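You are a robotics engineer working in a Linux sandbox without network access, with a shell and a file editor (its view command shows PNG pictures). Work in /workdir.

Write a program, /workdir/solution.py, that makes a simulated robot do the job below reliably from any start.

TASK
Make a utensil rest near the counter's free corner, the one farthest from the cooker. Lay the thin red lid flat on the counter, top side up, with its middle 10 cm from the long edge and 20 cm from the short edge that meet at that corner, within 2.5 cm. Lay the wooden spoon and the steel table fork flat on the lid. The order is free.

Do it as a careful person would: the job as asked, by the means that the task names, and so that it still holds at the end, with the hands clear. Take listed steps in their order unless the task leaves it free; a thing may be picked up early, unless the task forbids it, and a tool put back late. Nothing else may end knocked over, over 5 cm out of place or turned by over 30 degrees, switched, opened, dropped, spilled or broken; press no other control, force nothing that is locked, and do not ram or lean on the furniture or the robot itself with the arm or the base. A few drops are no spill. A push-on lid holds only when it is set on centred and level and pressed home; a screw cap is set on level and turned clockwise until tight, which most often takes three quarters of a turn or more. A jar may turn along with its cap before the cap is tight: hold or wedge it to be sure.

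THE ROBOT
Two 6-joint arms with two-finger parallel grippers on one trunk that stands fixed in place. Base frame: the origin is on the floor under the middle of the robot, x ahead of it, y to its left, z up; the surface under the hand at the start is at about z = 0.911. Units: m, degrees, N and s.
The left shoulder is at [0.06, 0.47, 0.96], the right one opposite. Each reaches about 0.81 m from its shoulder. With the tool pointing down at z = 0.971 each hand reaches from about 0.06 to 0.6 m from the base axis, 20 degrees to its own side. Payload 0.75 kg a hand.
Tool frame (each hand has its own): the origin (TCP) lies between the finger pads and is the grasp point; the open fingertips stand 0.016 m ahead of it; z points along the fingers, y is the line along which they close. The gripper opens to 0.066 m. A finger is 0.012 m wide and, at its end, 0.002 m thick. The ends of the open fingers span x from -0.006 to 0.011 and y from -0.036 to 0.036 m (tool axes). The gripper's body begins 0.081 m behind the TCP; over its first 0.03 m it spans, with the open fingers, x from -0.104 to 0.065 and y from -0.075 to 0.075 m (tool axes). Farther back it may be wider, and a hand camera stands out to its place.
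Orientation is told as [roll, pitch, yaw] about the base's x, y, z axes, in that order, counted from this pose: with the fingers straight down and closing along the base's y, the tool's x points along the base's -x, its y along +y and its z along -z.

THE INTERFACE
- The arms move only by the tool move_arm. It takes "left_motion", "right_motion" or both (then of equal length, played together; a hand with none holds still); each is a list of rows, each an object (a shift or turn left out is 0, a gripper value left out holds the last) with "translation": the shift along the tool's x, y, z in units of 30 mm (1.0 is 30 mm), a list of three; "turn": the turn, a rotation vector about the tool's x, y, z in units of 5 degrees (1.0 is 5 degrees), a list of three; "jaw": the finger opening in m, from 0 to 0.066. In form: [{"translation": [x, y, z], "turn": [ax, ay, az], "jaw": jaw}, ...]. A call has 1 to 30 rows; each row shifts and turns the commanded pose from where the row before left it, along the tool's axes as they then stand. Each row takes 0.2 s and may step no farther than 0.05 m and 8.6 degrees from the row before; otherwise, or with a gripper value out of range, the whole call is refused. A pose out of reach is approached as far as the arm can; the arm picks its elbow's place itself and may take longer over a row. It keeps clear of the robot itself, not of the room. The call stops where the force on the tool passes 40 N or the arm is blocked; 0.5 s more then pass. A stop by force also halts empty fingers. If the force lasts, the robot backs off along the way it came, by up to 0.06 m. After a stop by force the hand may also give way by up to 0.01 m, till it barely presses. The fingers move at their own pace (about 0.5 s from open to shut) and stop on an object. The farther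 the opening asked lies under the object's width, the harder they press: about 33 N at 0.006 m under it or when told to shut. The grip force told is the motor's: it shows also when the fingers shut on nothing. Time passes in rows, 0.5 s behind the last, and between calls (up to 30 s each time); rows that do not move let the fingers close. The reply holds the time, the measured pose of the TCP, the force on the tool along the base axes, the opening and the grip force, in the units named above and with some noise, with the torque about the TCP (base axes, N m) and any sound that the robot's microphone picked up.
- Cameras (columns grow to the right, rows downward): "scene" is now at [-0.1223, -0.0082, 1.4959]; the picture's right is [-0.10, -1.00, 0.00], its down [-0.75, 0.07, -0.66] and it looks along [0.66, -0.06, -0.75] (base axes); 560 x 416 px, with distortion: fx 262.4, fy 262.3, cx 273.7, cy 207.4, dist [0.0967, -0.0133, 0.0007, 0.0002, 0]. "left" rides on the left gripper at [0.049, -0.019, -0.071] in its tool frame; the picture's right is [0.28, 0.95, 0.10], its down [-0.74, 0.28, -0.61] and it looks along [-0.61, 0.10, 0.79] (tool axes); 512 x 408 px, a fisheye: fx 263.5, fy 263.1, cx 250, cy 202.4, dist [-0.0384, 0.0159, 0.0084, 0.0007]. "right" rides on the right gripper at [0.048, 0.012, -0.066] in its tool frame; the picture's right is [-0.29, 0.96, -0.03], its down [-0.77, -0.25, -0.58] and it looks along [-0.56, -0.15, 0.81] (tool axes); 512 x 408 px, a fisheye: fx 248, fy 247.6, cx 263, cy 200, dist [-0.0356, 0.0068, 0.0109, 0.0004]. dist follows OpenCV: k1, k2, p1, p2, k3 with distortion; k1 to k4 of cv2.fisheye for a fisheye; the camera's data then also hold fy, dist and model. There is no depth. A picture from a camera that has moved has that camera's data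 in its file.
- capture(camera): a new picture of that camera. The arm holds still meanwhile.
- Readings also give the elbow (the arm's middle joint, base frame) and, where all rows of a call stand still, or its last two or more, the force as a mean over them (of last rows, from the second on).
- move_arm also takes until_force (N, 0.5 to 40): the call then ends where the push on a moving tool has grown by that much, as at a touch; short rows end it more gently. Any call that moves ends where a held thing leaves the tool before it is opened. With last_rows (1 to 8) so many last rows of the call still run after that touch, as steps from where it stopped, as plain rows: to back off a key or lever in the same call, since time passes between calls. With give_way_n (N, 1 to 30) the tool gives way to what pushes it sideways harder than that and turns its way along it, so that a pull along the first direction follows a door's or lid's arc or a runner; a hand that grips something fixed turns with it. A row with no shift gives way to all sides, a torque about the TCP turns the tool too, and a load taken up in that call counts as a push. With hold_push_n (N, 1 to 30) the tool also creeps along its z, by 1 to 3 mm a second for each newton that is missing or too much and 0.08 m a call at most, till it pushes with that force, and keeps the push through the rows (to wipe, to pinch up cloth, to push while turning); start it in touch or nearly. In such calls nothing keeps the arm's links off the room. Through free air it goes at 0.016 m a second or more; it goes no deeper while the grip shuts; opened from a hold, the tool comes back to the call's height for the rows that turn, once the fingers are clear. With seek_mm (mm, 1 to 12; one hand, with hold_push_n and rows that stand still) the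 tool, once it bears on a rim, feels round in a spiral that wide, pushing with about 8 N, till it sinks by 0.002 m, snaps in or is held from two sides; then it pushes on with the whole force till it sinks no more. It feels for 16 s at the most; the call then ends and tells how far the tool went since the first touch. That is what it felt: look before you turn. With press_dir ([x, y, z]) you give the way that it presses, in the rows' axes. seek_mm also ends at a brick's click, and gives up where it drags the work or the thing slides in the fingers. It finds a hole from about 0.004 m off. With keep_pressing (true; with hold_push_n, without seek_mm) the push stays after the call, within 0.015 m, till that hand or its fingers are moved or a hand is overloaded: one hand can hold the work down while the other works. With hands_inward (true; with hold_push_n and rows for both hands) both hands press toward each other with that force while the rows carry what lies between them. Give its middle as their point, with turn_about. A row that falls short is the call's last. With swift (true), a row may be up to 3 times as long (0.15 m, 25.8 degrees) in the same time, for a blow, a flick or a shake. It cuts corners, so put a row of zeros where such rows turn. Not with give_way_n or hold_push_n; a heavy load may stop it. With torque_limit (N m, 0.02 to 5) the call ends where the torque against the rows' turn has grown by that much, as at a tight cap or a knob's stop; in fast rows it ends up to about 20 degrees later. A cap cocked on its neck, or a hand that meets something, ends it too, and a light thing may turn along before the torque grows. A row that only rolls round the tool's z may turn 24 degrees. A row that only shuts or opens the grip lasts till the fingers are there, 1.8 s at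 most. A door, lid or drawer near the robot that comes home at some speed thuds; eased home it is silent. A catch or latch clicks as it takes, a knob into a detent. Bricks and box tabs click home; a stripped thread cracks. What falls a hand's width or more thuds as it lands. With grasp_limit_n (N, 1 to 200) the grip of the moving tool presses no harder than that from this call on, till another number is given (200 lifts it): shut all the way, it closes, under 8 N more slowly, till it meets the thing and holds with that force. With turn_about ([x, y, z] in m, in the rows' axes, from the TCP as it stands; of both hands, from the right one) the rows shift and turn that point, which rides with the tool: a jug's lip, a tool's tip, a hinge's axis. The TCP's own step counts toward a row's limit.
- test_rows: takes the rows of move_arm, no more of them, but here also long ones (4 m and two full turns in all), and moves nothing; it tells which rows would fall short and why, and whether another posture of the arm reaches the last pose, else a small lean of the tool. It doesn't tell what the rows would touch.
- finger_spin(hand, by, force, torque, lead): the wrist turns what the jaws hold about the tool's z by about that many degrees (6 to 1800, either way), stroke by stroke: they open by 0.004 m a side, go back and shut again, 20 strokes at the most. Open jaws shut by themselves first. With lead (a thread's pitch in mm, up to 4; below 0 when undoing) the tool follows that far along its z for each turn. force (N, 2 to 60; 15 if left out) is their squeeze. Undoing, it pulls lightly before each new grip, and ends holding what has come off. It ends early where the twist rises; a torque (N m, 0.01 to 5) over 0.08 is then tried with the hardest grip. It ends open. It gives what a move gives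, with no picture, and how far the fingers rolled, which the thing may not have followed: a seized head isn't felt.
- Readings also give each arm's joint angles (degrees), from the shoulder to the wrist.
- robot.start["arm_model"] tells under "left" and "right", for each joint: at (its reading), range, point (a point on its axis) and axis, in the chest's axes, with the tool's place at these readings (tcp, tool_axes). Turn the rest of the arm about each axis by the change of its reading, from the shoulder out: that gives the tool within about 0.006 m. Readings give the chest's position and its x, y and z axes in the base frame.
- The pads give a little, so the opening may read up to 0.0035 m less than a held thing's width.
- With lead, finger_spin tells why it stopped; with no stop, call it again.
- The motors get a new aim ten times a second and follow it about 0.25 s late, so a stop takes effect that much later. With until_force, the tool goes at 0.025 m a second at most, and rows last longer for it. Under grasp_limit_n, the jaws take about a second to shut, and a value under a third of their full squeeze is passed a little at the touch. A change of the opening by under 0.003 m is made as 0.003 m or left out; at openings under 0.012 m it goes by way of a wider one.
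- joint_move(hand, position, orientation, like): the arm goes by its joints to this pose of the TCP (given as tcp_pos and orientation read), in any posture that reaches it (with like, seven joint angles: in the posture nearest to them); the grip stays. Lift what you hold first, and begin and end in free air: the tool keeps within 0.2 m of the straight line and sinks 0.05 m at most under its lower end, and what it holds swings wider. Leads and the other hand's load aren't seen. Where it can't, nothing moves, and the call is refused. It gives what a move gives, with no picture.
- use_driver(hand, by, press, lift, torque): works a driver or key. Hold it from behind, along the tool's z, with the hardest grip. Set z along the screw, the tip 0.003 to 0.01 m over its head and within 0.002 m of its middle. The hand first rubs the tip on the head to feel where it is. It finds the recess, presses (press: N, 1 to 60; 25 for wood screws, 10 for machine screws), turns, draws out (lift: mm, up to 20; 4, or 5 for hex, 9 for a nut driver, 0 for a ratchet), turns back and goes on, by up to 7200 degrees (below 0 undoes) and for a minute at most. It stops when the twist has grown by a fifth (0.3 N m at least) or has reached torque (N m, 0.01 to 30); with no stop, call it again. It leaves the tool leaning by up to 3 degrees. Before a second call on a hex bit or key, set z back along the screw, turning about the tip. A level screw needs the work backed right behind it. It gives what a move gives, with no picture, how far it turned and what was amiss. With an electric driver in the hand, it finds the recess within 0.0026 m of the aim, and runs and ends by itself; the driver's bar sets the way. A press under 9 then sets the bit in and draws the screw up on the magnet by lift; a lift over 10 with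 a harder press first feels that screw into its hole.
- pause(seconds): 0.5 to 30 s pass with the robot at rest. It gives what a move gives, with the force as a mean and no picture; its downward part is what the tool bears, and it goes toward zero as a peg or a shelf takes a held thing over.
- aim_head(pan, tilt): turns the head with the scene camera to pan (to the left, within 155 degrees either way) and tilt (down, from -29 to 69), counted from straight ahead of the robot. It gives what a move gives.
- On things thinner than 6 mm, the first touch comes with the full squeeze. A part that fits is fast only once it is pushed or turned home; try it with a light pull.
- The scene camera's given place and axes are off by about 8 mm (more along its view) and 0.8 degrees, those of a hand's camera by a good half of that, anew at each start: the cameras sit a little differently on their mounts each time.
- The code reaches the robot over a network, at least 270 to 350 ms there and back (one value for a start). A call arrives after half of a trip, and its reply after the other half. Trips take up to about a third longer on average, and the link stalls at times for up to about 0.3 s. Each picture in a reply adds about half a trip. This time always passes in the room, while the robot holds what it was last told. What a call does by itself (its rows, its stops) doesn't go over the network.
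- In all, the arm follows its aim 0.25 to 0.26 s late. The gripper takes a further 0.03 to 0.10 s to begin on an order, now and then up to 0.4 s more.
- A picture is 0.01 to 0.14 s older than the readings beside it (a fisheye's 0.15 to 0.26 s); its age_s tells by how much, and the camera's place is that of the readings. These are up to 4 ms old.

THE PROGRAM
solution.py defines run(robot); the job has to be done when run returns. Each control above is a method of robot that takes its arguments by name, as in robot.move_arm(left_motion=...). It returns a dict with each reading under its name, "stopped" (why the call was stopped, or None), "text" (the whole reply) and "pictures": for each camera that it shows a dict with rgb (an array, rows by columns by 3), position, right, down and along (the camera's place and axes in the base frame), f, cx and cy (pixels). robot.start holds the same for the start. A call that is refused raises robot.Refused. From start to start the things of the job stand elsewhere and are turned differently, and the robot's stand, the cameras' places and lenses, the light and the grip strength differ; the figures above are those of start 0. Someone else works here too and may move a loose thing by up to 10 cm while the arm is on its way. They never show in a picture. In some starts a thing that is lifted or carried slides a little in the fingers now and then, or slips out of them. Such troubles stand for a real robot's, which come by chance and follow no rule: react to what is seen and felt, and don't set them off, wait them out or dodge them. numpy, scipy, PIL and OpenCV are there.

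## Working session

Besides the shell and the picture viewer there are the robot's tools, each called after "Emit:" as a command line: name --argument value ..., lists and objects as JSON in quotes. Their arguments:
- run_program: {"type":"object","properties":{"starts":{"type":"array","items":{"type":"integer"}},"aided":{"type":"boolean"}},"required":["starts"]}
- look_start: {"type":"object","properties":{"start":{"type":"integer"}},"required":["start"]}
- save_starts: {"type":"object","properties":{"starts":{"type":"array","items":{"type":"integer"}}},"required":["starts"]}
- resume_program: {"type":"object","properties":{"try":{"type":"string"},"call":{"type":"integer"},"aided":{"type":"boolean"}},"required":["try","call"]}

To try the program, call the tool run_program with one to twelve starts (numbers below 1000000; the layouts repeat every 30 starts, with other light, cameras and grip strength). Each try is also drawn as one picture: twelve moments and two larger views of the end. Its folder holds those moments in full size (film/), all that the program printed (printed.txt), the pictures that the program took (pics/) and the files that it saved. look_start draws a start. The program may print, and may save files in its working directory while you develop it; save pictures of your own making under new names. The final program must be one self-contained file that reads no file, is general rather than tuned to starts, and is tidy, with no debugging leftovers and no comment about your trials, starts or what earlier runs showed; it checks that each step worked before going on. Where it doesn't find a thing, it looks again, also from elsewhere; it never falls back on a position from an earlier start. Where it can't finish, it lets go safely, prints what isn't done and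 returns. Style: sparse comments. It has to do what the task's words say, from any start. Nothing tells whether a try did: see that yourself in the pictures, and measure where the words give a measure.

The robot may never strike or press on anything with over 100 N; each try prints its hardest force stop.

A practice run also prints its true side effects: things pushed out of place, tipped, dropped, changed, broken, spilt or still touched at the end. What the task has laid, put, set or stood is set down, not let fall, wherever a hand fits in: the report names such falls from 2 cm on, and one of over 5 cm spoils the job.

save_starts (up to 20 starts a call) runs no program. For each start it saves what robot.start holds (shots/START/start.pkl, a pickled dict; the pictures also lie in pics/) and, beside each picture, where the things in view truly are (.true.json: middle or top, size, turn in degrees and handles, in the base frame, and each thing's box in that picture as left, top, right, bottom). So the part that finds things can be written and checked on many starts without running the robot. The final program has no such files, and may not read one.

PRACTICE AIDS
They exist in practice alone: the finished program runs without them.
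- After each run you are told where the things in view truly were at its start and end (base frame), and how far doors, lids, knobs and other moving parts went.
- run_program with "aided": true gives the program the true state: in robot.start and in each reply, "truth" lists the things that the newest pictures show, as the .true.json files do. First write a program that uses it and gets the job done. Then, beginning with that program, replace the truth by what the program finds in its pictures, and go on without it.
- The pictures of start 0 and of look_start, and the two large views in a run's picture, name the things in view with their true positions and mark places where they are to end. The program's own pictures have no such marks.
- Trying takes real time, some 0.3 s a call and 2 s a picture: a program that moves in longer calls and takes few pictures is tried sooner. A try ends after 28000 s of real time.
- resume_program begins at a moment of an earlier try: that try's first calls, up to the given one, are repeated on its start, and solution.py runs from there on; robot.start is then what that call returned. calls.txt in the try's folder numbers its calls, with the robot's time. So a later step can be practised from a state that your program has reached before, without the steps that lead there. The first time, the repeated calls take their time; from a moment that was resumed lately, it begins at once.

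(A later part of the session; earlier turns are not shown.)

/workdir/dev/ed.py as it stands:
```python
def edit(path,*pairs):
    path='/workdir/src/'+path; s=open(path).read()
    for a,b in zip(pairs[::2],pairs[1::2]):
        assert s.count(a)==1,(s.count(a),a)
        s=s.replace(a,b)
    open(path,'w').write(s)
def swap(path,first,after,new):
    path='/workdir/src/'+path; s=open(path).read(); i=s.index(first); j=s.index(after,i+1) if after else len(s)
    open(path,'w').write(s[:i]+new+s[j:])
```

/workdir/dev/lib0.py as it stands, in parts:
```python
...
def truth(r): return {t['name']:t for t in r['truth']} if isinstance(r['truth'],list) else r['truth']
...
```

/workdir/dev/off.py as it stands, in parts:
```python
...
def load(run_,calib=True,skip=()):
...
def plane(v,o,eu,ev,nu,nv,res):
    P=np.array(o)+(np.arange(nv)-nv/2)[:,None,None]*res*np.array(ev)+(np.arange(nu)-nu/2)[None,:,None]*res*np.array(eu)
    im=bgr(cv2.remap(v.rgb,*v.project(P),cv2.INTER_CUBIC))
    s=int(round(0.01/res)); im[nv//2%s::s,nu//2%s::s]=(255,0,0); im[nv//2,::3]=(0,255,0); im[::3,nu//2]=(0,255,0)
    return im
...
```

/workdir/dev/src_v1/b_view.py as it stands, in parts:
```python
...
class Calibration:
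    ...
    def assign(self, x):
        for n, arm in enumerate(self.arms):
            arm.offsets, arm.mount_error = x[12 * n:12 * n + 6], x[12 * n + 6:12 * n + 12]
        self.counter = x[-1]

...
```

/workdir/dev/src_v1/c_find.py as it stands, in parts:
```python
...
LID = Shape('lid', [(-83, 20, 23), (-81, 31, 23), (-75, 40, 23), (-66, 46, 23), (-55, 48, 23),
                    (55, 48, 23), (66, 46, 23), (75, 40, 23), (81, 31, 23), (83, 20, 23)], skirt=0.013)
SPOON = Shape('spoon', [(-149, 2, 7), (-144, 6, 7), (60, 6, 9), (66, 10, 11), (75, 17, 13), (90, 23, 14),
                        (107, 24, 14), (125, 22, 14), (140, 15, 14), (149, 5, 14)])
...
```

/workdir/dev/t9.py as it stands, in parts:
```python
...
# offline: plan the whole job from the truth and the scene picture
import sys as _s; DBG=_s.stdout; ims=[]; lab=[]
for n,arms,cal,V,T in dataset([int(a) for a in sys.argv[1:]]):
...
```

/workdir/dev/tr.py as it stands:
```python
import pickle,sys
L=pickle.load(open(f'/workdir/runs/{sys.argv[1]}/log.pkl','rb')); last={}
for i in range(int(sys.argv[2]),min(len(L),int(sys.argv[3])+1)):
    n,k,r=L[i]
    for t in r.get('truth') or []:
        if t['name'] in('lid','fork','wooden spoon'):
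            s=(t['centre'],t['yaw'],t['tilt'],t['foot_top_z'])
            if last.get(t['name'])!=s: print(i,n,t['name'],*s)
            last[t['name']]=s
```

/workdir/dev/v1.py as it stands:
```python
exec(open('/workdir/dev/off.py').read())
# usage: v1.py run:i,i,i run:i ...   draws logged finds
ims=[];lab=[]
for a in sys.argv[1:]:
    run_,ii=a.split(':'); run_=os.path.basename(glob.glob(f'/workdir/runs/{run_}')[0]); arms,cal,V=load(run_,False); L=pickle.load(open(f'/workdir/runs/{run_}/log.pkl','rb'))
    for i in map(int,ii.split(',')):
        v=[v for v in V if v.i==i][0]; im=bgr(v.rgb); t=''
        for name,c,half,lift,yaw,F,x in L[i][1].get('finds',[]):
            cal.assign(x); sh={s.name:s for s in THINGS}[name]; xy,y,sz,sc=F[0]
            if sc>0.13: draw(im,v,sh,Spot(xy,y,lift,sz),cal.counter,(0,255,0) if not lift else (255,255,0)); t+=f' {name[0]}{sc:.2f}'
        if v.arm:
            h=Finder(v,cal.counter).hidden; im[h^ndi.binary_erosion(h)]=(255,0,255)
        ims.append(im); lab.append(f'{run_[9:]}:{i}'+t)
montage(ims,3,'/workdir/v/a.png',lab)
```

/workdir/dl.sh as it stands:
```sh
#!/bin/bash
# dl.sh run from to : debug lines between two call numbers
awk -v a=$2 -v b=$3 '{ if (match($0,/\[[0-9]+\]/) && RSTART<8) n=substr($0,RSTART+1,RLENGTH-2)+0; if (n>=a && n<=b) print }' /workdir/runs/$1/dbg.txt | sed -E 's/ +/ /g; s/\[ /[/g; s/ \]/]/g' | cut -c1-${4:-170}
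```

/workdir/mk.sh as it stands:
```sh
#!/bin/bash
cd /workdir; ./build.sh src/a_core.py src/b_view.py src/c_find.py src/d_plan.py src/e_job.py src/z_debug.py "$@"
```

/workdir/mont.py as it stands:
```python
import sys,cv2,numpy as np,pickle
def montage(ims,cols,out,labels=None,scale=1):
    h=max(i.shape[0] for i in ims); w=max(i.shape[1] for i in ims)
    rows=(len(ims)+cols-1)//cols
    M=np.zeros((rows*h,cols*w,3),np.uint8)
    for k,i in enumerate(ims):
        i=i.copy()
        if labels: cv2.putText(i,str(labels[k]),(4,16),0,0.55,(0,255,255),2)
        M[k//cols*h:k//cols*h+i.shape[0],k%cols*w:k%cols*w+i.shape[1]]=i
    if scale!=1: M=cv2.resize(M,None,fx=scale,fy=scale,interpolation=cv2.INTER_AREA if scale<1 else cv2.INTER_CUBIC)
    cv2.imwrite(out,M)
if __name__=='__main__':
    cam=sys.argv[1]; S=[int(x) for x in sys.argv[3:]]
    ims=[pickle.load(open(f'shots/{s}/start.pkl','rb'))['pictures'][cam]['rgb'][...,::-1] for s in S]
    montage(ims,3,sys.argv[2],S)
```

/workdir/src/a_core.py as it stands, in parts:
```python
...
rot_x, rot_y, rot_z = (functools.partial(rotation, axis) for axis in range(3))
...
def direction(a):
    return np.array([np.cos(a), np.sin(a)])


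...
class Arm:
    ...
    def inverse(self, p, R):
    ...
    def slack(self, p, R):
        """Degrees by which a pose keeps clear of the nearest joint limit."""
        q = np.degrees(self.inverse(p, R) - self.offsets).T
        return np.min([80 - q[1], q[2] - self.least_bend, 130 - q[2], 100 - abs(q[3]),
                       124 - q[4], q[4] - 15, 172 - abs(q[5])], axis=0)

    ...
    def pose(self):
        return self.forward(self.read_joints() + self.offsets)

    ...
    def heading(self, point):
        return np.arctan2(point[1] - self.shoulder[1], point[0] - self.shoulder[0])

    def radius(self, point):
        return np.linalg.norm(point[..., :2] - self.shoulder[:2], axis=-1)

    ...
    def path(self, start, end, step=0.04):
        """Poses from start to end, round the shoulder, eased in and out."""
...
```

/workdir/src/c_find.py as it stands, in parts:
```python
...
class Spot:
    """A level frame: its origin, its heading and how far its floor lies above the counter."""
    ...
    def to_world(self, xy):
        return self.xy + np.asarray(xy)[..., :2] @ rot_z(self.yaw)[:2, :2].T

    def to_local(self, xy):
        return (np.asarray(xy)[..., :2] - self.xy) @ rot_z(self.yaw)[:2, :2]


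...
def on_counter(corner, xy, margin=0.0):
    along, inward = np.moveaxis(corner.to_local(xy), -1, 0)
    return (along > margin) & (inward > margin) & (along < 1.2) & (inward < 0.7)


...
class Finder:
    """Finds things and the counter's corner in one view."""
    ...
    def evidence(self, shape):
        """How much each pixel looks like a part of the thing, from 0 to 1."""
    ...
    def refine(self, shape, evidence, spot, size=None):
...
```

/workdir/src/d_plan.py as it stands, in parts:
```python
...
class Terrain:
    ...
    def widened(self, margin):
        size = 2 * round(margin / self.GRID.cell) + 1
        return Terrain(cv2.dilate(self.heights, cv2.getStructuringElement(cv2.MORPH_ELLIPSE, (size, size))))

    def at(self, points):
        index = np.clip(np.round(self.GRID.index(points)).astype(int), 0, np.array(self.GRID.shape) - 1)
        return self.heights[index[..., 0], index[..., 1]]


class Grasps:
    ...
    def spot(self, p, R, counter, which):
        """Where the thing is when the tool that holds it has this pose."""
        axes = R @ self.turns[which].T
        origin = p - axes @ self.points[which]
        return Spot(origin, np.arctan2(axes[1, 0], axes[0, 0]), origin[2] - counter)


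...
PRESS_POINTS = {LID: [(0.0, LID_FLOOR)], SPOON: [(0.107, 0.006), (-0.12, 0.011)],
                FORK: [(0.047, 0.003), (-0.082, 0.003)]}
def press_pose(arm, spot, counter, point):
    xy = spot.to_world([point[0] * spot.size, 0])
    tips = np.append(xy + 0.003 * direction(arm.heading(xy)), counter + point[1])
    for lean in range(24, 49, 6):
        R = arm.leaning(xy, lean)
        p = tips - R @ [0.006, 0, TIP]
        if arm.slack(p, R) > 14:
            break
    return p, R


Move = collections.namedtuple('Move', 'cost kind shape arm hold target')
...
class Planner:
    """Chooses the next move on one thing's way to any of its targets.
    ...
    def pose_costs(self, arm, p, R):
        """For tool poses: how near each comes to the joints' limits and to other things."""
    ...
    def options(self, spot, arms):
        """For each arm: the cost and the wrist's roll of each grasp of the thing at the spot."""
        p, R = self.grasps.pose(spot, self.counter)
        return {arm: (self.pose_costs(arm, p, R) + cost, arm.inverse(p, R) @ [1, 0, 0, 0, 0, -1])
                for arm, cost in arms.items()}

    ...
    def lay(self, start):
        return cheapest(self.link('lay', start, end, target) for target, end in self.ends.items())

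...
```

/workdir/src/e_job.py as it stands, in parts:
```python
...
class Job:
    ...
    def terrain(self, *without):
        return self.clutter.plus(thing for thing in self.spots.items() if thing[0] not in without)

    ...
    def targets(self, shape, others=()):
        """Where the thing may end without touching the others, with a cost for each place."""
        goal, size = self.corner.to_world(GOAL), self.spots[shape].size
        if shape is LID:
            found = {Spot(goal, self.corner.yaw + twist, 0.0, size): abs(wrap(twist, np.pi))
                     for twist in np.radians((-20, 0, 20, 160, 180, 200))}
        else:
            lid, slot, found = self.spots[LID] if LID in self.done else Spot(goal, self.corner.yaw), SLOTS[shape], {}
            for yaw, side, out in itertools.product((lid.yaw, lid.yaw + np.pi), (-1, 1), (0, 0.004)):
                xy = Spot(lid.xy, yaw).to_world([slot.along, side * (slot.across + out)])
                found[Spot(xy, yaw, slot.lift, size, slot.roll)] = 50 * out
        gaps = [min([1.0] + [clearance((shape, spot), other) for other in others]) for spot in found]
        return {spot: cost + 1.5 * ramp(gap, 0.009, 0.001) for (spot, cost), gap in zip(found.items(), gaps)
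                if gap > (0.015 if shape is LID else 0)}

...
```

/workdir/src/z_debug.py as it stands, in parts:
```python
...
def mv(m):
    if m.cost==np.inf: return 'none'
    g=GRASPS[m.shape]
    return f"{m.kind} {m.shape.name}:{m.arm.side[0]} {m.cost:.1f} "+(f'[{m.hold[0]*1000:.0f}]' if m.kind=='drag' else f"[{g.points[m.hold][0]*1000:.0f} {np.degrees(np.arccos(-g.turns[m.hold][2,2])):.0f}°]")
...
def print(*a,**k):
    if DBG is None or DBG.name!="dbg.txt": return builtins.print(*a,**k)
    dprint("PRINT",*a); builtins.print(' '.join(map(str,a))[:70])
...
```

View /workdir/v/a.png

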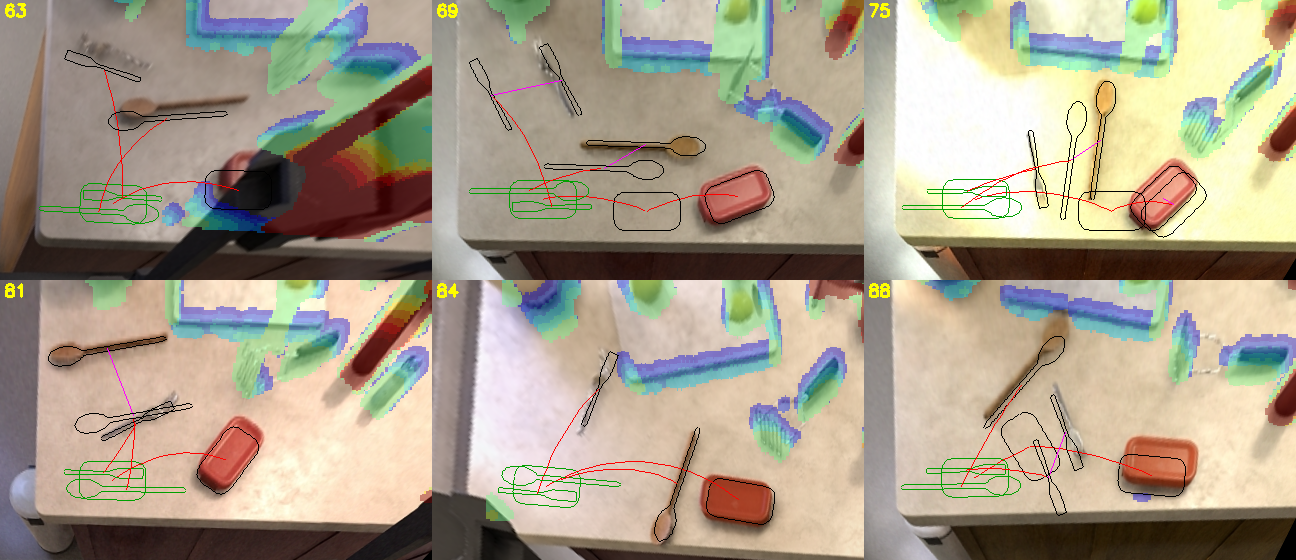

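```bash
cd /workdir && cat > /tmp/q.py <<'E'
import sys; sys.argv=['',sys.argv[1]]
src=open('/workdir/dev/t9.py').read()
src=src.replace("import sys as _s;","""
old=Planner.drags
def drags(s):
    for arm,pt in itertools.product(s.arms,PRESS_POINTS[s.shape]):
        p,R=press_pose(arm,s.spot,s.counter,pt); print(s.shape.name,arm.side,pt,'r',arm.radius(p).round(3),'lean',np.degrees(np.arccos(-R[2,2])).round(),'slack',arm.slack(p,R).round(),s.pose_costs(arm,p[None],R[None]),np.degrees(arm.inverse(p,R)).round())
    M=sorted(old(s),key=lambda m:m.cost)
    for m in M[:6]: print('   ',mv(m),(m.target.xy-s.spot.xy).round(2))
    return M
Planner.drags=drags
import sys as _s;""")
exec(src)
E
python3 /tmp/q.py 81; python3 /tmp/q.py 69
```

```text
spoon left (0.107, 0.006) r 0.679 lean 48.0 slack 11.0 [0.18115325] [-29.  52.  53.   0.  27.   0.]
spoon left (-0.12, 0.011) r 0.839 lean 48.0 slack -33.0 [inf] [-41.  80.   0.   0.  52.   0.]
spoon right (0.107, 0.006) r 0.854 lean 48.0 slack -33.0 [inf] [46. 81.  0. -0. 51.  0.]
spoon right (-0.12, 0.011) r 0.744 lean 48.0 slack -33.0 [inf] [31. 79.  0. -0. 53.  0.]
    drag spoon:l 12.3 [107] [-0.17 -0.07]
    drag spoon:l 12.7 [107] [-0.14 -0.05]
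    none [-0.01  0.03]
    none [-0.02  0.02]
    none [-0.03  0.01]
    none [-0.03  0.  ]
spoon left (0.107, 0.006) r 0.679 lean 48.0 slack 11.0 [0.18115325] [-29.  52.  53.   0.  27.   0.]
spoon left (-0.12, 0.011) r 0.839 lean 48.0 slack -33.0 [inf] [-41.  80.   0.   0.  52.   0.]
spoon right (0.107, 0.006) r 0.854 lean 48.0 slack -33.0 [inf] [46. 81.  0. -0. 51.  0.]
spoon right (-0.12, 0.011) r 0.744 lean 48.0 slack -33.0 [inf] [31. 79.  0. -0. 53.  0.]
    drag spoon:l 12.3 [107] [-0.17 -0.07]
    drag spoon:l 12.7 [107] [-0.14 -0.05]
    none [-0.01  0.03]
    none [-0.02  0.02]
    none [-0.03  0.01]
    none [-0.03  0.  ]
81 21 lay lid:r 0.2 [2 12°] h2 | lay fork:l 1.3 [-44 30°] h5 | drag spoon:l 12.3 [107] 18cm | lay spoon:l 1.9 [45 36°] h7!6/10 0s
fork left (0.047, 0.003) r 0.747 lean 48.0 slack -33.0 [inf] [-20.  80.   0.   0.  52.  -0.]
fork left (-0.082, 0.003) r 0.669 lean 42.0 slack 17.0 [7.06852901e-06] [-28.  52.  50.  -0.  35.  -0.]
fork right (0.047, 0.003) r 0.981 lean 48.0 slack -32.0 [inf] [44. 83.  0. -0. 49.  0.]
fork right (-0.082, 0.003) r 0.857 lean 48.0 slack -32.0 [inf] [46. 81.  0.  0. 50. -0.]
    drag fork:l 5.6 [-82] [-0.04  0.18]
    drag fork:l 6.0 [-82] [-0.03  0.15]
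    drag fork:l 6.8 [-82] [-0.03  0.12]
    drag fork:l 7.5 [-82] [-0.04  0.05]
    drag fork:l 7.5 [-82] [-0.02  0.09]
    drag fork:l 8.9 [-82] [-0.09  0.12]
spoon left (0.107, 0.006) r 0.771 lean 48.0 slack -33.0 [inf] [-50.  80.   0.   0.  52.  -0.]
spoon left (-0.12, 0.011) r 0.627 lean 30.0 slack 17.0 [0.00239964] [-36.  49.  50.   0.  51.   0.]
spoon right (0.107, 0.006) r 0.611 lean 24.0 slack 16.0 [0.01712222] [35. 49. 48.  0. 58.  0.]
spoon right (-0.12, 0.011) r 0.762 lean 48.0 slack -32.0 [inf] [48. 79.  0. -0. 52.  0.]
    drag spoon:l 4.5 [-120] [-0.06  0.1 ]
    drag spoon:l 4.7 [-120] [-0.07  0.05]
    drag spoon:r 5.0 [107] [-0.18 -0.03]
    drag spoon:r 5.2 [107] [-0.15 -0.03]
    drag spoon:l 5.2 [-120] [-0.04  0.08]
    drag spoon:r 5.4 [107] [-0.12 -0.02]
69 9 shift lid:r 3.2 [1 6°] h2 | lay lid:l 0.4 [-2 18°] h2 | drag fork:l 5.6 [-82] 18cm | lay fork:l 1.2 [-34 30°] h5!2/16 | drag spoon:l 4.5 [-120] 12cm | lay spoon:l 1.2 [-3 24°] h5 1s
```

```bash
cd /workdir && python3 - <<'E'
exec(open('/workdir/dev/ed.py').read())
swap('d_plan.py','    def drags',None,'''    def onward(self, stop):
        """The cost from a stopover on; for a thing that starts far off, a guess where more moves are needed."""
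        far, still = (min(arm.radius(spot.xy) for arm in self.arms) - 0.5 for spot in (self.spot, stop))
        guess = self.DETOUR + 3 + 30 * max(still, 0) if far > 0.01 else np.inf
        return min(self.lay(self.options(stop, dict.fromkeys(self.arms, 0))).cost, guess)

    def drags(self):
        crowded = self.terrain.widened(0.01)

        def hindrance(spot):
            covered = self.covered(spot)
            return np.count_nonzero((crowded.at(covered) > 0) | ~on_counter(self.corner, covered, 0.03))

        for (arm, cost), point in itertools.product(self.arms.items(), PRESS_POINTS[self.shape]):
            p, R = press_pose(arm, self.spot, self.counter, point)
            for swerve in np.radians((-50, -25, 0, 25, 50)):
                pulls = -np.outer(np.arange(0, 0.16, 0.015), rot_z(arm.heading(p) + swerve)[:, 0])
                costs = np.maximum.accumulate(self.pose_costs(arm, p + pulls, np.array([R] * len(pulls))))
                for n, pull in enumerate(pulls[np.isfinite(costs)]):
                    stop = Spot(self.spot.xy + pull[:2], self.spot.yaw, 0.0, self.spot.size)
                    if hindrance(stop) > hindrance(self.spot):
                        break
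                    if n and n % 2 == 0:
                        total = cost + 2 * costs[n] + self.DETOUR + 0.1 * n + swerve ** 2 + self.onward(stop)
                        yield Move(total, 'drag', self.shape, arm, point, stop)
''')
edit('d_plan.py','range(24, 49, 6)','range(18, 49, 6)')
edit('e_job.py','''                found[Spot(xy, yaw, slot.lift, size, slot.roll)] = 50 * out
''','''                bars = any(side * Spot(lid.xy, yaw).to_local(spot.xy)[1] > 0 for other, spot in self.spots.items()
                           if other not in (LID, shape) and not spot.lift)
                found[Spot(xy, yaw, slot.lift, size, slot.roll)] = 50 * out + 0.6 * bars
''')
E
python3 dev/t9.py
```

```text
61 1 shift lid:r 4.8 [0 0°] h2 | lay lid:l 2.2 [-25 36°] h3 | drag fork:l 3.4 [47] 12cm | lay fork:l 0.1 [-19 6°] h4 | lay spoon:l 2.0 [43 24°] h5!4/18 0s
62 2 lay lid:r 0.2 [2 12°] h3 | lay fork:r 0.6 [2 18°] h4 | drag spoon:r 4.4 [107] 12cm | lay spoon:r 1.1 [-2 12°] h5!7/25 0s
63 3 lay lid:r 0.0 [0 0°] h7!14/22 | drag fork:r 3.2 [-82] 6cm | lay fork:r 0.3 [-31 6°] h6!2/17 | lay spoon:r 0.9 [20 0°] h5!12/24 0s
64 4 lay lid:r 2.2 [25 42°] h2 | drag fork:l 3.7 [47] 12cm | lay fork:l 0.2 [-19 6°] h4 | shift spoon:r 7.8 [45 42°] h3 | lay spoon:l 2.0 [44 30°] h6!10/18 0s
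66 6 lay lid:l 3.3 [-78 42°] h2 | lay fork:l 3.5 [-55 42°] h4 | lay spoon:l 2.4 [45 42°] h5!2/10 0s
67 7 lay lid:r 4.2 [45 36°] h3 | drag fork:l 2.9 [-82] 6cm | lay fork:l 0.0 [-20 0°] h4 | lay spoon:l 2.1 [44 30°] h5!2/18 0s
68 8 lay lid:r 0.9 [23 24°] h2 | lay fork:l 2.4 [-45 42°] h5 | drag spoon:r 5.5 [-120] 12cm | lay spoon:r 2.2 [-4 30°] h5!9/22 0s
69 9 shift lid:r 3.2 [1 6°] h2 | lay lid:l 0.4 [-2 18°] h2 | drag fork:l 6.4 [-82] 15cm | lay fork:l 1.7 [-35 36°] h5!3/17 | drag spoon:l 4.7 [-120] 12cm | lay spoon:l 1.2 [-3 24°] h5 0s
70 10 lay lid:r 0.2 [2 12°] h3 | lay fork:r 2.4 [-5 42°] h4 | lay spoon:r 2.2 [44 30°] h6!3/15 0s
71 11 lay lid:r 0.5 [2 18°] h4 | lay fork:l 1.4 [4 30°] h4 | lay spoon:r 2.2 [45 36°] h7!8/21 0s
72 12 lay lid:l 1.2 [-23 24°] h3 | lay fork:l 0.4 [-18 18°] h4 | lay spoon:l 3.4 [-25 42°] h5!6/16 0s
73 13 lay lid:l 0.6 [-22 18°] h2 | lay fork:l 0.1 [-9 6°] h4 | lay spoon:l 0.7 [-2 18°] h5 0s
74 14 lay lid:l 0.0 [0 0°] h3 | lay fork:l 0.6 [-22 18°] h5 | lay spoon:l 1.1 [41 6°] h5 0s
75 15 drag spoon:l 6.4 [-120] 9cm | shift lid:r 4.3 [0 0°] h2 | lay lid:l 1.6 [-25 36°] h4 | lay fork:l 1.3 [-6 30°] h5!2/13 | lay spoon:l 4.0 [-25 42°] h7!12/17 2s
76 16 lay lid:r 2.6 [25 42°] h3 | lay fork:l 0.7 [-42 18°] h5 | lay spoon:r 3.5 [-25 42°] h5 0s
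77 17 lay lid:l 0.2 [-2 12°] h3 | drag fork:l 3.7 [-82] 12cm | lay fork:l 0.2 [-22 12°] h4 | lay spoon:l 1.3 [43 24°] h5 0s
79 19 lay lid:r 0.1 [0 0°] h3 | lay fork:r 0.4 [-32 12°] h5 | lay spoon:r 0.6 [20 0°] h5!5/19 0s
80 20 lay lid:l 2.1 [-25 36°] h3 | drag fork:l 3.5 [-82] 12cm | lay fork:l 0.2 [-21 6°] h5 | lay spoon:l 2.4 [45 36°] h5!1/16 0s
81 21 lay lid:r 0.2 [2 12°] h2 | lay fork:l 1.3 [-44 30°] h5 | drag spoon:l 16.6 [107] 3cm | drag spoon:l 6.2 [107] 15cm | lay spoon:l 1.7 [44 30°] h5 0s
84 24 lay lid:l 0.0 [0 0°] h3 | lay fork:l 1.1 [-43 24°] h8!4/17 | lay spoon:l 0.3 [20 0°] h7!11/16 0s
85 25 lay lid:l 0.0 [0 0°] h2 | lay fork:l 2.5 [-45 42°] h5 | drag spoon:l 3.8 [107] 6cm | lay spoon:l 0.9 [19 6°] h8!17/24 0s
87 27 lay lid:l 0.2 [-2 12°] h3 | drag fork:l 4.0 [-82] 12cm | lay fork:l 0.2 [-20 0°] h4 | lay spoon:l 0.8 [-2 12°] h6!3/16 0s
88 28 shift lid:r 7.6 [45 42°] h5 | lay lid:l 0.9 [3 24°] h3 | drag fork:r 12.0 [47] 9cm | shift fork:r 4.2 [-6 30°] h2 | lay fork:l 0.2 [-32 12°] h4 | lay spoon:l 4.3 [-45 42°] h6!2/13 1s
```

```bash
cd /workdir && ./mk.sh && python3 -m pyflakes solution.py 2>/dev/null | head
```

```text
1481 solution.py
```

Emit:
run_program --starts '[91,94,98,99,105,111]' --aided true

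```text
start 91: the program ran to its end; ended at 393 s after 152 calls; force stops 0; side effects: wooden spoon doesn't lie flat; picture: runs/023_start91/film.png
truly, at the start (base frame, m): lid middle [0.415, -0.2, 0.923], turned -58.0 degrees; laminate counter top [0.709, -0.342, 0.904], turned -85.0 degrees; wooden spoon middle [0.432, 0.041, 0.912], turned -155.0 degrees; fork middle [0.637, 0.182, 0.915], turned -149.0 degrees
truly, at the end (base frame, m): lid middle [0.361, 0.231, 0.923], turned -86.0 degrees; laminate counter top [0.709, -0.342, 0.904], turned -85.0 degrees; wooden spoon middle [0.384, 0.193, 0.938], turned 94.0 degrees; fork middle [0.343, 0.257, 0.939], turned -87.0 degrees
truly, parts that move: pepper mill head turns from 0 (shut) to 360 (open) degrees: 0 at the start, 0 to 0 on the way, 0 at the end; citrus press lever turns from 143 (shut) to 0 (open) degrees: -0 at the start, -0 to -0 on the way, -0 at the end
the fork is not where it was
The spoon and the fork lie on the lid near the corner.
calls 153 t 393

start 94: the program ran to its end; ended at 511 s after 221 calls; force stops 0; side effects: none; picture: runs/023_start94/film.png
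truly, at the start (base frame, m): lid middle [0.349, -0.166, 0.928], turned -87.0 degrees; wooden spoon middle [0.605, 0.006, 0.917], turned -120.0 degrees; fork middle [0.661, 0.243, 0.92], turned -133.0 degrees
truly, at the end (base frame, m): lid middle [0.393, 0.137, 0.928], turned -87.0 degrees; laminate counter top [0.706, -0.449, 0.909], turned -87.0 degrees; wooden spoon middle [0.411, 0.172, 0.943], turned -88.0 degrees; fork middle [0.372, 0.159, 0.944], turned -87.0 degrees
truly, parts that move: pepper mill head turns from 0 (shut) to 360 (open) degrees: 0 at the start, 0 to 0 on the way, 0 at the end
the left arm stopped: stopped in row 8 (left hand): the held thing lef
the left arm stopped: stopped in row 1 (left hand): the held thing lef
the left arm stopped: stopped in row 1 (left hand): the held thing lef
the left arm stopped: stopped in row 1 (left hand): the held thing lef
The spoon and the fork lie on the lid near the corner.
calls 222 t 511

start 98: the program ran to its end; ended at 914 s after 299 calls; force stops 0; side effects: wooden spoon doesn't lie flat; picture: runs/023_start98/film.png
truly, at the start (base frame, m): lid middle [0.396, -0.36, 0.923], turned -89.0 degrees; wooden spoon middle [0.613, -0.124, 0.912], turned -52.0 degrees; fork middle [0.669, 0.089, 0.916], turned -30.0 degrees
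truly, at the end (base frame, m): lid middle [0.412, 0.066, 0.923], turned -88.0 degrees; laminate counter top [0.693, -0.546, 0.905], turned -91.0 degrees; wooden spoon middle [0.614, -0.032, 0.912], turned -51.0 degrees; fork middle [0.394, 0.096, 0.939], turned -88.0 degrees
truly, parts that move: pepper mill head turns from 0 (shut) to 360 (open) degrees: 0 at the start, 0 to 0 on the way, 0 at the end; citrus press lever turns from 143 (shut) to 0 (open) degrees: -0 at the start, -0 to -0 on the way, -0 at the end
the fork is not where it was
the fork was not found
the fork was not found
the fork was not found
the fork is not where it was
the spoon is not where it was
no way was found to move the spoon
no way was found to move the spoon
no way was found to move the spoon
no way was found to move the spoon
no way was found to move the spoon
no way was found to move the spoon
no way was found to move the spoon
Not in place: fork, spoon
calls 300 t 914

start 99: the program ran to its end; ended at 449 s after 173 calls; force stops 0; side effects: none; picture: runs/023_start99/film.png
truly, at the start (base frame, m): lid middle [0.434, -0.25, 0.93], turned -69.0 degrees; laminate counter top [0.718, -0.359, 0.911], turned -90.0 degrees; wooden spoon middle [0.564, -0.016, 0.919], turned -92.0 degrees; fork middle [0.726, 0.194, 0.923], turned 28.0 degrees
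truly, at the end (base frame, m): lid middle [0.429, 0.24, 0.93], turned -90.0 degrees; laminate counter top [0.718, -0.359, 0.911], turned -90.0 degrees; wooden spoon middle [0.45, 0.269, 0.945], turned -92.0 degrees; fork middle [0.409, 0.212, 0.947], turned 90.0 degrees
truly, parts that move: pepper mill head turns from 0 (shut) to 360 (open) degrees: 0 at the start, 0 to 0 on the way, 0 at the end
the left arm stopped: stopped in row 1 (left hand): the held thing lef
The spoon and the fork lie on the lid near the corner.
calls 174 t 449

start 105: the program ran to its end; ended at 401 s after 148 calls; force stops 0; side effects: food box/cap doesn't lie flat; picture: runs/023_start105/film.png
truly, at the start (base frame, m): lid middle [0.413, -0.25, 0.926], turned -46.0 degrees; laminate counter top [0.701, -0.381, 0.907], turned -90.0 degrees; wooden spoon middle [0.558, -0.092, 0.915], turned -8.0 degrees; fork middle [0.486, 0.066, 0.918], turned -170.0 degrees
truly, at the end (base frame, m): lid middle [0.481, -0.066, 0.932], turned -3.0 degrees; laminate counter top [0.701, -0.381, 0.907], turned -90.0 degrees; wooden spoon middle [0.56, -0.098, 0.915], turned -6.0 degrees; fork middle [0.486, 0.066, 0.918], turned -170.0 degrees
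truly, parts that move: pepper mill head turns from 0 (shut) to 360 (open) degrees: 0 at the start, 0 to 0 on the way, 0 at the end
the right arm stopped: stopped in row 11 (right hand): the held thing 
the left arm stopped: stopped in row 6 (left hand): the held thing lef
the fingers missed the lid
the fingers missed the lid
the left arm stopped: stopped in row 2 (left hand): the held thing lef
the fingers missed the lid
the lid has moved
the lid has moved
Not in place: lid, fork, spoon
calls 149 t 401

start 111: the simulator could not run this start; take another
```

```bash
cd /workdir && cat > sm.sh <<'E'
#!/bin/bash
# short story of a run
grep -E "== (drag|pick|place|search|survey)|plan|ROLL|TROUBLE in advance|STOPPED|SOUND|done \[" /workdir/runs/$1/dbg.txt | sed -E 's/ +/ /g; s/; the commanded.*//; s/ s0.00\)/)/; s/ [0-9.]+s$//' | uniq | cut -c1-${2:-130}
E
chmod +x sm.sh; ./sm.sh 023_start91; grep ROLL runs/023_*/dbg.txt
```

```text
[0] == search lid
[0] == survey
[8] == search spoon
[8] == search fork
 plan lid [] 1 shift lid:r 4.9 [0 0°] -> (0.440,-0.087,125° l0.0)
 plan lid [] 1 shift lid:r 4.3 [0 0°] -> (0.440,-0.087,125° l0.0)
[28] == pick right lid 
[35] == place right lid 
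 plan lid [] 1 lay lid:l 2.3 [25 36°] -> (0.371,0.249,95° l0.0)
 done [] lid at [0.5175 0.146 ]
 plan lid [] 1 lay lid:l 1.7 [25 36°] -> (0.367,0.226,95° l0.0)
 plan lid [] 1 lay lid:l 1.8 [25 36°] -> (0.367,0.226,95° l0.0)
[47] == pick left lid 
[54] == place left lid 
 done ['lid'] lid at [0.1957 0.0945]
 plan fork [] 1 drag fork:l 3.4 [47] -> (0.533,0.241,-149° l0.0)
 plan fork [] 1 drag fork:l 3.4 [47] -> (0.534,0.242,-150° l0.0)
[64] == drag left fork 
 plan fork [] 1 lay fork:l 0.6 [-8 18°] -> (0.341,0.252,-87° l0.025)
 plan fork [] 1 lay fork:l 0.2 [-9 6°] -> (0.341,0.252,-87° l0.025)
[72] == pick left fork 
[80] == place left fork 
 done ['lid'] lid at [0.1959 0.0955] fork [23. 19.] -180°
 plan fork [] 1 lay fork:l 0.0 [-20 0°] -> (0.341,0.251,-87° l0.025)
 TROUBLE in advance the fork is not where it was
[92] == search fork
[92] == survey
 plan fork [] 1 lay fork:l 0.0 [-20 0°] -> (0.341,0.251,-87° l0.025)
[115] == pick left fork 
[122] == place left fork 
 done ['lid', 'fork'] lid at [0.1957 0.0945] fork [31. 18.] 179°
 plan spoon [] 1 lay spoon:l 1.6 [42 18°] -> (0.384,0.197,93° l0.0275)
 plan spoon [] 1 lay spoon:l 1.9 [42 18°] -> (0.384,0.197,93° l0.0275)
[132] == pick left spoon 
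[139] == place left spoon 
 [150] ROLL -2.5 err [-1. 3.] 0° tilt 15 z [0.924, 0.952]
 done ['lid', 'fork', 'spoon'] lid at [0.1962 0.0956] fork [28. 18.] 179° spoon [-39. -18.] 1°
runs/023_start91/dbg.txt:    [150] ROLL -2.5 err [-1.  3.] 0° tilt 15 z [0.924, 0.952]
runs/023_start94/dbg.txt:    [219] ROLL 5.9 err [-0. -7.] -0° tilt 1 z [0.935, 0.952]
runs/023_start99/dbg.txt:    [171] ROLL 4.0 err [ 0. -2.] 0° tilt 1 z [0.936, 0.954]
```

```bash
cd /workdir && ./dl.sh 023_start91 86 93; ./dl.sh 023_start91 132 151 | grep -v "find\|cal "; python3 dev/tr.py 023_start91 132 150 | grep spoon; python3 dev/v1.py 023_start91:88,90,92,150 023_start94:219 023_start99:171
```

```text
[86] trace t=220 left [0.3413 0.2579 1.0076] err [-0.5 -0. 0.] [-0. -0.1 -0.1] F [1.5, -0.6, -8.8] gap 0.0227 slack 40
[86] == inspect left
[87] trace t=224 left [0.3167 0.295 1.127] err [0.2 0.1 -0.4] [-0.2 0. -0.] F [0.7, -1.4, -7.6] gap 0.0661 slack 23
 corner (0.250,0.418,-85° l0.0 s0.75)
 [88] find lid half 0.12 (0.361,0.230,93° l0.0 s0.72) seen 0.91 size 1.01 next [0.22, 0.15] err [1. -1.] -1° tilt 0 z [0.914, 0.931]
 [88] find fork half 0.12 (0.348,0.244,-87° l0.0 s0.38) seen 1.00 size 0.88 next [0.22, 0.19] err [9. 6.] -1° tilt 1 z [0.927, 0.952]
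 [88] find fork half 0.12 (0.342,0.243,-87° l0.025 s0.24) seen 1.00 size 0.92 next [0.16, 0.12] err [10. -1.] -1° tilt 1 z [0.927, 0.952]
 done ['lid'] lid at [0.1959 0.0955] fork [23. 19.] -180°
[88] == advance fork
 plan fork [] 1 lay fork:l 0.0 [-20 0°] -> (0.341,0.251,-87° l0.025 s0.00) 0.0s
[88] == locate left fork
[89] trace t=227 left [0.33 0.2647 1.0796] err [1.4 0.7 0.5] [0.1 0. 0.2] F [1.1, 0.2, 6.1] gap 0.0661 slack 31
 [90] track spoon half 0.035 (0.430,0.042,-157° l0.0 s0.44) seen 0.52 size 1.00 next [] err [1. -1.] -2° tilt 0 z [0.904, 0.92]
 [90] find fork half 0.14 (0.349,0.245,-87° l0.0 s0.24) seen 1.00 size 0.88 next [0.14, 0.11] err [8. 6.] -1° tilt 1 z [0.927, 0.952]
 [90] find fork half 0.14 (0.342,0.247,-87° l0.025 s0.30) seen 1.00 size 0.88 next [0.13, 0.11] err [6. -1.] -1° tilt 1 z [0.927, 0.952]
[91] trace t=233 left [0.3626 0.2678 1.1262] err [-0.3 0.7 -0.2] [-0.2 -0.3 -0.1] F [-12.6, 7.0, -11.0] gap 0.0661 slack 21
 [92] track spoon half 0.035 (0.430,0.042,-156° l0.0 s0.60) seen 0.69 size 1.00 next [] err [2. -1.] -1° tilt 0 z [0.904, 0.92]
 [92] find fork half 0.14 (0.269,0.193,98° l0.0 s0.21) seen 1.00 size 0.98 next [0.21, 0.18] err [55. -77.] -176° tilt 1 z [0.927, 0.952]
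 [92] find fork half 0.14 (0.262,0.165,84° l0.025 s0.25) seen 0.94 size 1.08 next [0.19, 0.16] err [82. -86.] 170° tilt 1 z [0.927, 0.952]
 TROUBLE in locate the fork is not where it was
 TROUBLE in advance the fork is not where it was
PRINT the fork is not where it was
[92] == advance fork
[92] == search fork
[92] == survey
[93] trace t=235 left [0.3627 0.2679 1.126] err [-0.3 0.7 -0.2] [-0.3 -0.4 -0.1] F [-11.9, 7.3, -10.9] gap 0.0661 slack 21
 plan spoon [] 1 lay spoon:l 1.9 [42 18°] -> (0.384,0.197,93° l0.0275 s0.00) 0.0s
[132] == pick left spoon 
[133] trace t=350 left [0.3908 0.0208 0.9629] err [-0.6 -0.5 1.1] [-0.5 0.3 -0.1] F [-13.9, 25.0, -7.2] gap 0.0661 slack 0
 [134] track spoon half 0.02 (0.428,0.037,-156° l0.0 s0.58) seen 0.83 size 1.01 next [] err [5. 2.] -1° tilt 0 z [0.904, 0.92]
[135] trace t=352 left [0.3892 0.0193 0.9416] err [-0.3 -0.7 -0.2] [-0.2 0.2 -0.1] F [10.3, -18.2, 2.7] gap 0.032 slack 4
[136] trace t=354 left [0.3885 0.0179 0.9248] err [-1. -2.2 0.] [-0.3 -0. 0.] F [1.9, -2.9, 6.3] gap 0.032 slack 7
[137] press t=357 left [0.3885 0.018 0.9231] err [-1. -2. -1.7] [-0.3 -0.5 -0.2] F [7.2, -15.0, 16.2] gap 0.0326 slack 8
[138] grip t=359 left [0.3881 0.0182 0.9231] err [-0.3 0.3 -0.1] [-0. 0.1 0.1] F [-2.1, 2.6, 10.5] gap 0.0094 slack 8
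[139] anchor t=360 left [0.3876 0.018 0.9398] err [-0.8 0. -1.4] [0. 0.4 0.2] F [-0.8, 0.0, -7.6] gap 0.0094 slack 5
[139] == place left spoon 
[140] trace t=364 left [0.3812 0.2409 0.9751] err [0.3 1.2 0.4] [0.5 -0.2 -0.] F [13.7, -7.2, 0.5] gap 0.0094 slack 35
 [141] track lid half 0.02 (0.360,0.233,94° l0.0 s0.31) seen 0.28 size 1.00 next [] err [-2. -1.] 0° tilt 0 z [0.914, 0.931]
[142] trace t=367 left [0.3808 0.2409 0.9619] err [0.7 1.3 0.4] [-0. -0.2 -0.2] F [0.5, -1.1, 5.7] gap 0.0094 slack 33
[143] trace t=368 left [0.3812 0.2402 0.9525] err [1.1 0.6 3.] [-0.2 -0.3 -0.2] F [0.4, -0.2, 7.5] gap 0.0094 slack 32
[144] settle t=370 left [0.3801 0.2402 0.9499] err [0. 0.6 0.4] [0.2 -0.2 0.4] F [1.4, 1.8, 7.5] gap 0.0094 slack 32
[144] == let_go left
[145] grip t=374 left [0.3796 0.2403 0.9498] err [-0.5 0.7 0.3] [0.3 -0.1 0.2] F [-5.1, 3.0, -2.3] gap 0.0257 slack 32
[146] trace t=376 left [0.3765 0.2471 1.0059] err [-2.1 -1.7 -2.1] [0.2 0.4 0.1] F [-0.2, -1.3, -8.9] gap 0.0257 slack 38
[146] == inspect left
[147] trace t=380 left [0.3163 0.2955 1.1257] err [-0.2 0.5 -0.4] [-0.2 -0. 0.1] F [0.8, 0.2, -8.2] gap 0.0657 slack 22
 corner (0.250,0.418,-85° l0.0 s0.75)
[149] trace t=384 left [0.2815 0.2803 1.0026] err [-1.4 0.6 -1.1] [-0.2 -0.2 0.1] F [8.6, -5.5, 4.2] gap 0.0657 slack 27
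 [150] ROLL -2.5 err [-1. 3.] 0° tilt 15 z [0.924, 0.952]
 done ['lid', 'fork', 'spoon'] lid at [0.1962 0.0956] fork [28. 18.] 179° spoon [-39. -18.] 1°
[151] trace t=387 left [0.283 0.2787 1.1201] err [0.4 -1.2 0.1] [-0. -0.1 0.] F [-7.2, 8.2, -8.6] gap 0.0657 slack 24
132 capture wooden spoon [0.432, 0.041, 0.912] -155.0 0 [0.904, 0.92]
138 move_arm wooden spoon [0.433, 0.04, 0.912] -155.0 2 [0.904, 0.921]
139 joint_move wooden spoon [0.433, 0.04, 0.929] -155.0 2 [0.92, 0.938]
140 move_arm wooden spoon [0.386, 0.194, 0.961] 94.0 7 [0.943, 0.979]
142 move_arm wooden spoon [0.385, 0.194, 0.948] 93.0 7 [0.931, 0.965]
143 move_arm wooden spoon [0.385, 0.193, 0.939] 93.0 8 [0.925, 0.954]
144 move_arm wooden spoon [0.385, 0.194, 0.938] 94.0 8 [0.927, 0.95]
145 move_arm wooden spoon [0.384, 0.193, 0.938] 94.0 15 [0.924, 0.952]
```

View /workdir/v/a.png

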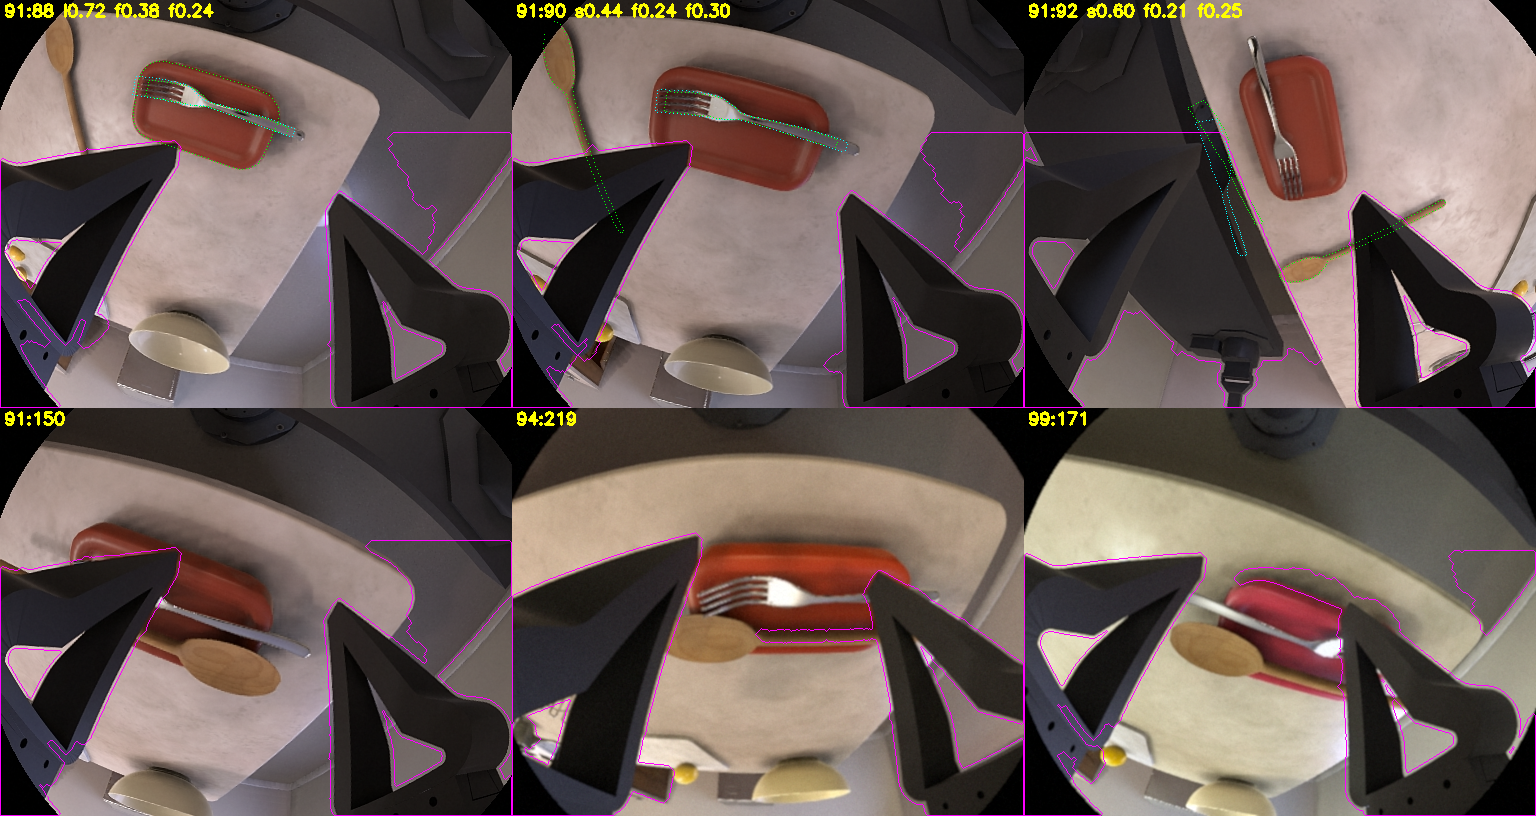

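```bash
cd /workdir && cat > dev/v5.py <<'E'
exec(open('/workdir/dev/off.py').read())
ims=[];lab=[]
for pat in sys.argv[1:]:
  for d in sorted(glob.glob(f'/workdir/runs/{pat}')):
    run_=os.path.basename(d)
    if not os.path.exists(d+'/log.pkl'): continue
    arms,cal,V=load(run_,False); L=pickle.load(open(d+'/log.pkl','rb'))
    for v in V:
        if 'roll' not in L[v.i][1]: continue
        xy,yaw,lift,size,x=L[v.i][1]['roll']; cal.assign(x); F=Finder(v,cal.counter); ev=F.evidence(SPOON)
        S=[F.refine(SPOON,ev,Spot(xy,yaw,lift,size,r),size) for r in np.radians(np.arange(-28,29,4))]
        K=Spot(xy,yaw); e=v.pose()[0]; c=np.r_[K.to_world([0.107,0]),cal.counter+lift+0.012]; le=np.r_[K.to_local(e)-[0.107,0],e[2]-c[2]]
        print(run_,v.i,'tilt',v.truth['wooden spoon']['tilt'],v.truth['wooden spoon']['size'],'size %.2f'%size,'eye',le.round(3),'ang %.0f'%np.degrees(np.arctan2(le[1],le[2])),[round(100*s.score) for s in S])
        ray=(c-e)/np.linalg.norm(c-e); eu=np.r_[direction(yaw),0]*-np.sign(le[1]); ev_=np.cross(ray,eu)
        ims.append(plane(v,c,eu,ev_/np.linalg.norm(ev_),560,320,0.00025)); lab.append(f"{run_[9:]} {v.truth['wooden spoon']['tilt']}")
montage(ims,3,'/workdir/v/a.png',lab)
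E
python3 dev/v5.py '023_*'
```

```text
023_start91 150 tilt 15 [0.299, 0.048, 0.016] size 1.01 eye [-0.022  0.143  0.127] ang 48 [26, 25, 29, 32, 35, 38, 41, 40, 36, 33, 33, 32, 31, 31, 31]
023_start94 219 tilt 1 [0.299, 0.048, 0.016] size 0.98 eye [-0.042 -0.134  0.121] ang -48 [35, 35, 36, 36, 37, 38, 41, 44, 45, 45, 44, 42, 40, 38, 37]
023_start99 171 tilt 1 [0.299, 0.048, 0.016] size 0.99 eye [-0.007 -0.139  0.132] ang -46 [33, 33, 33, 33, 34, 35, 37, 41, 43, 41, 38, 36, 33, 32, 30]
```

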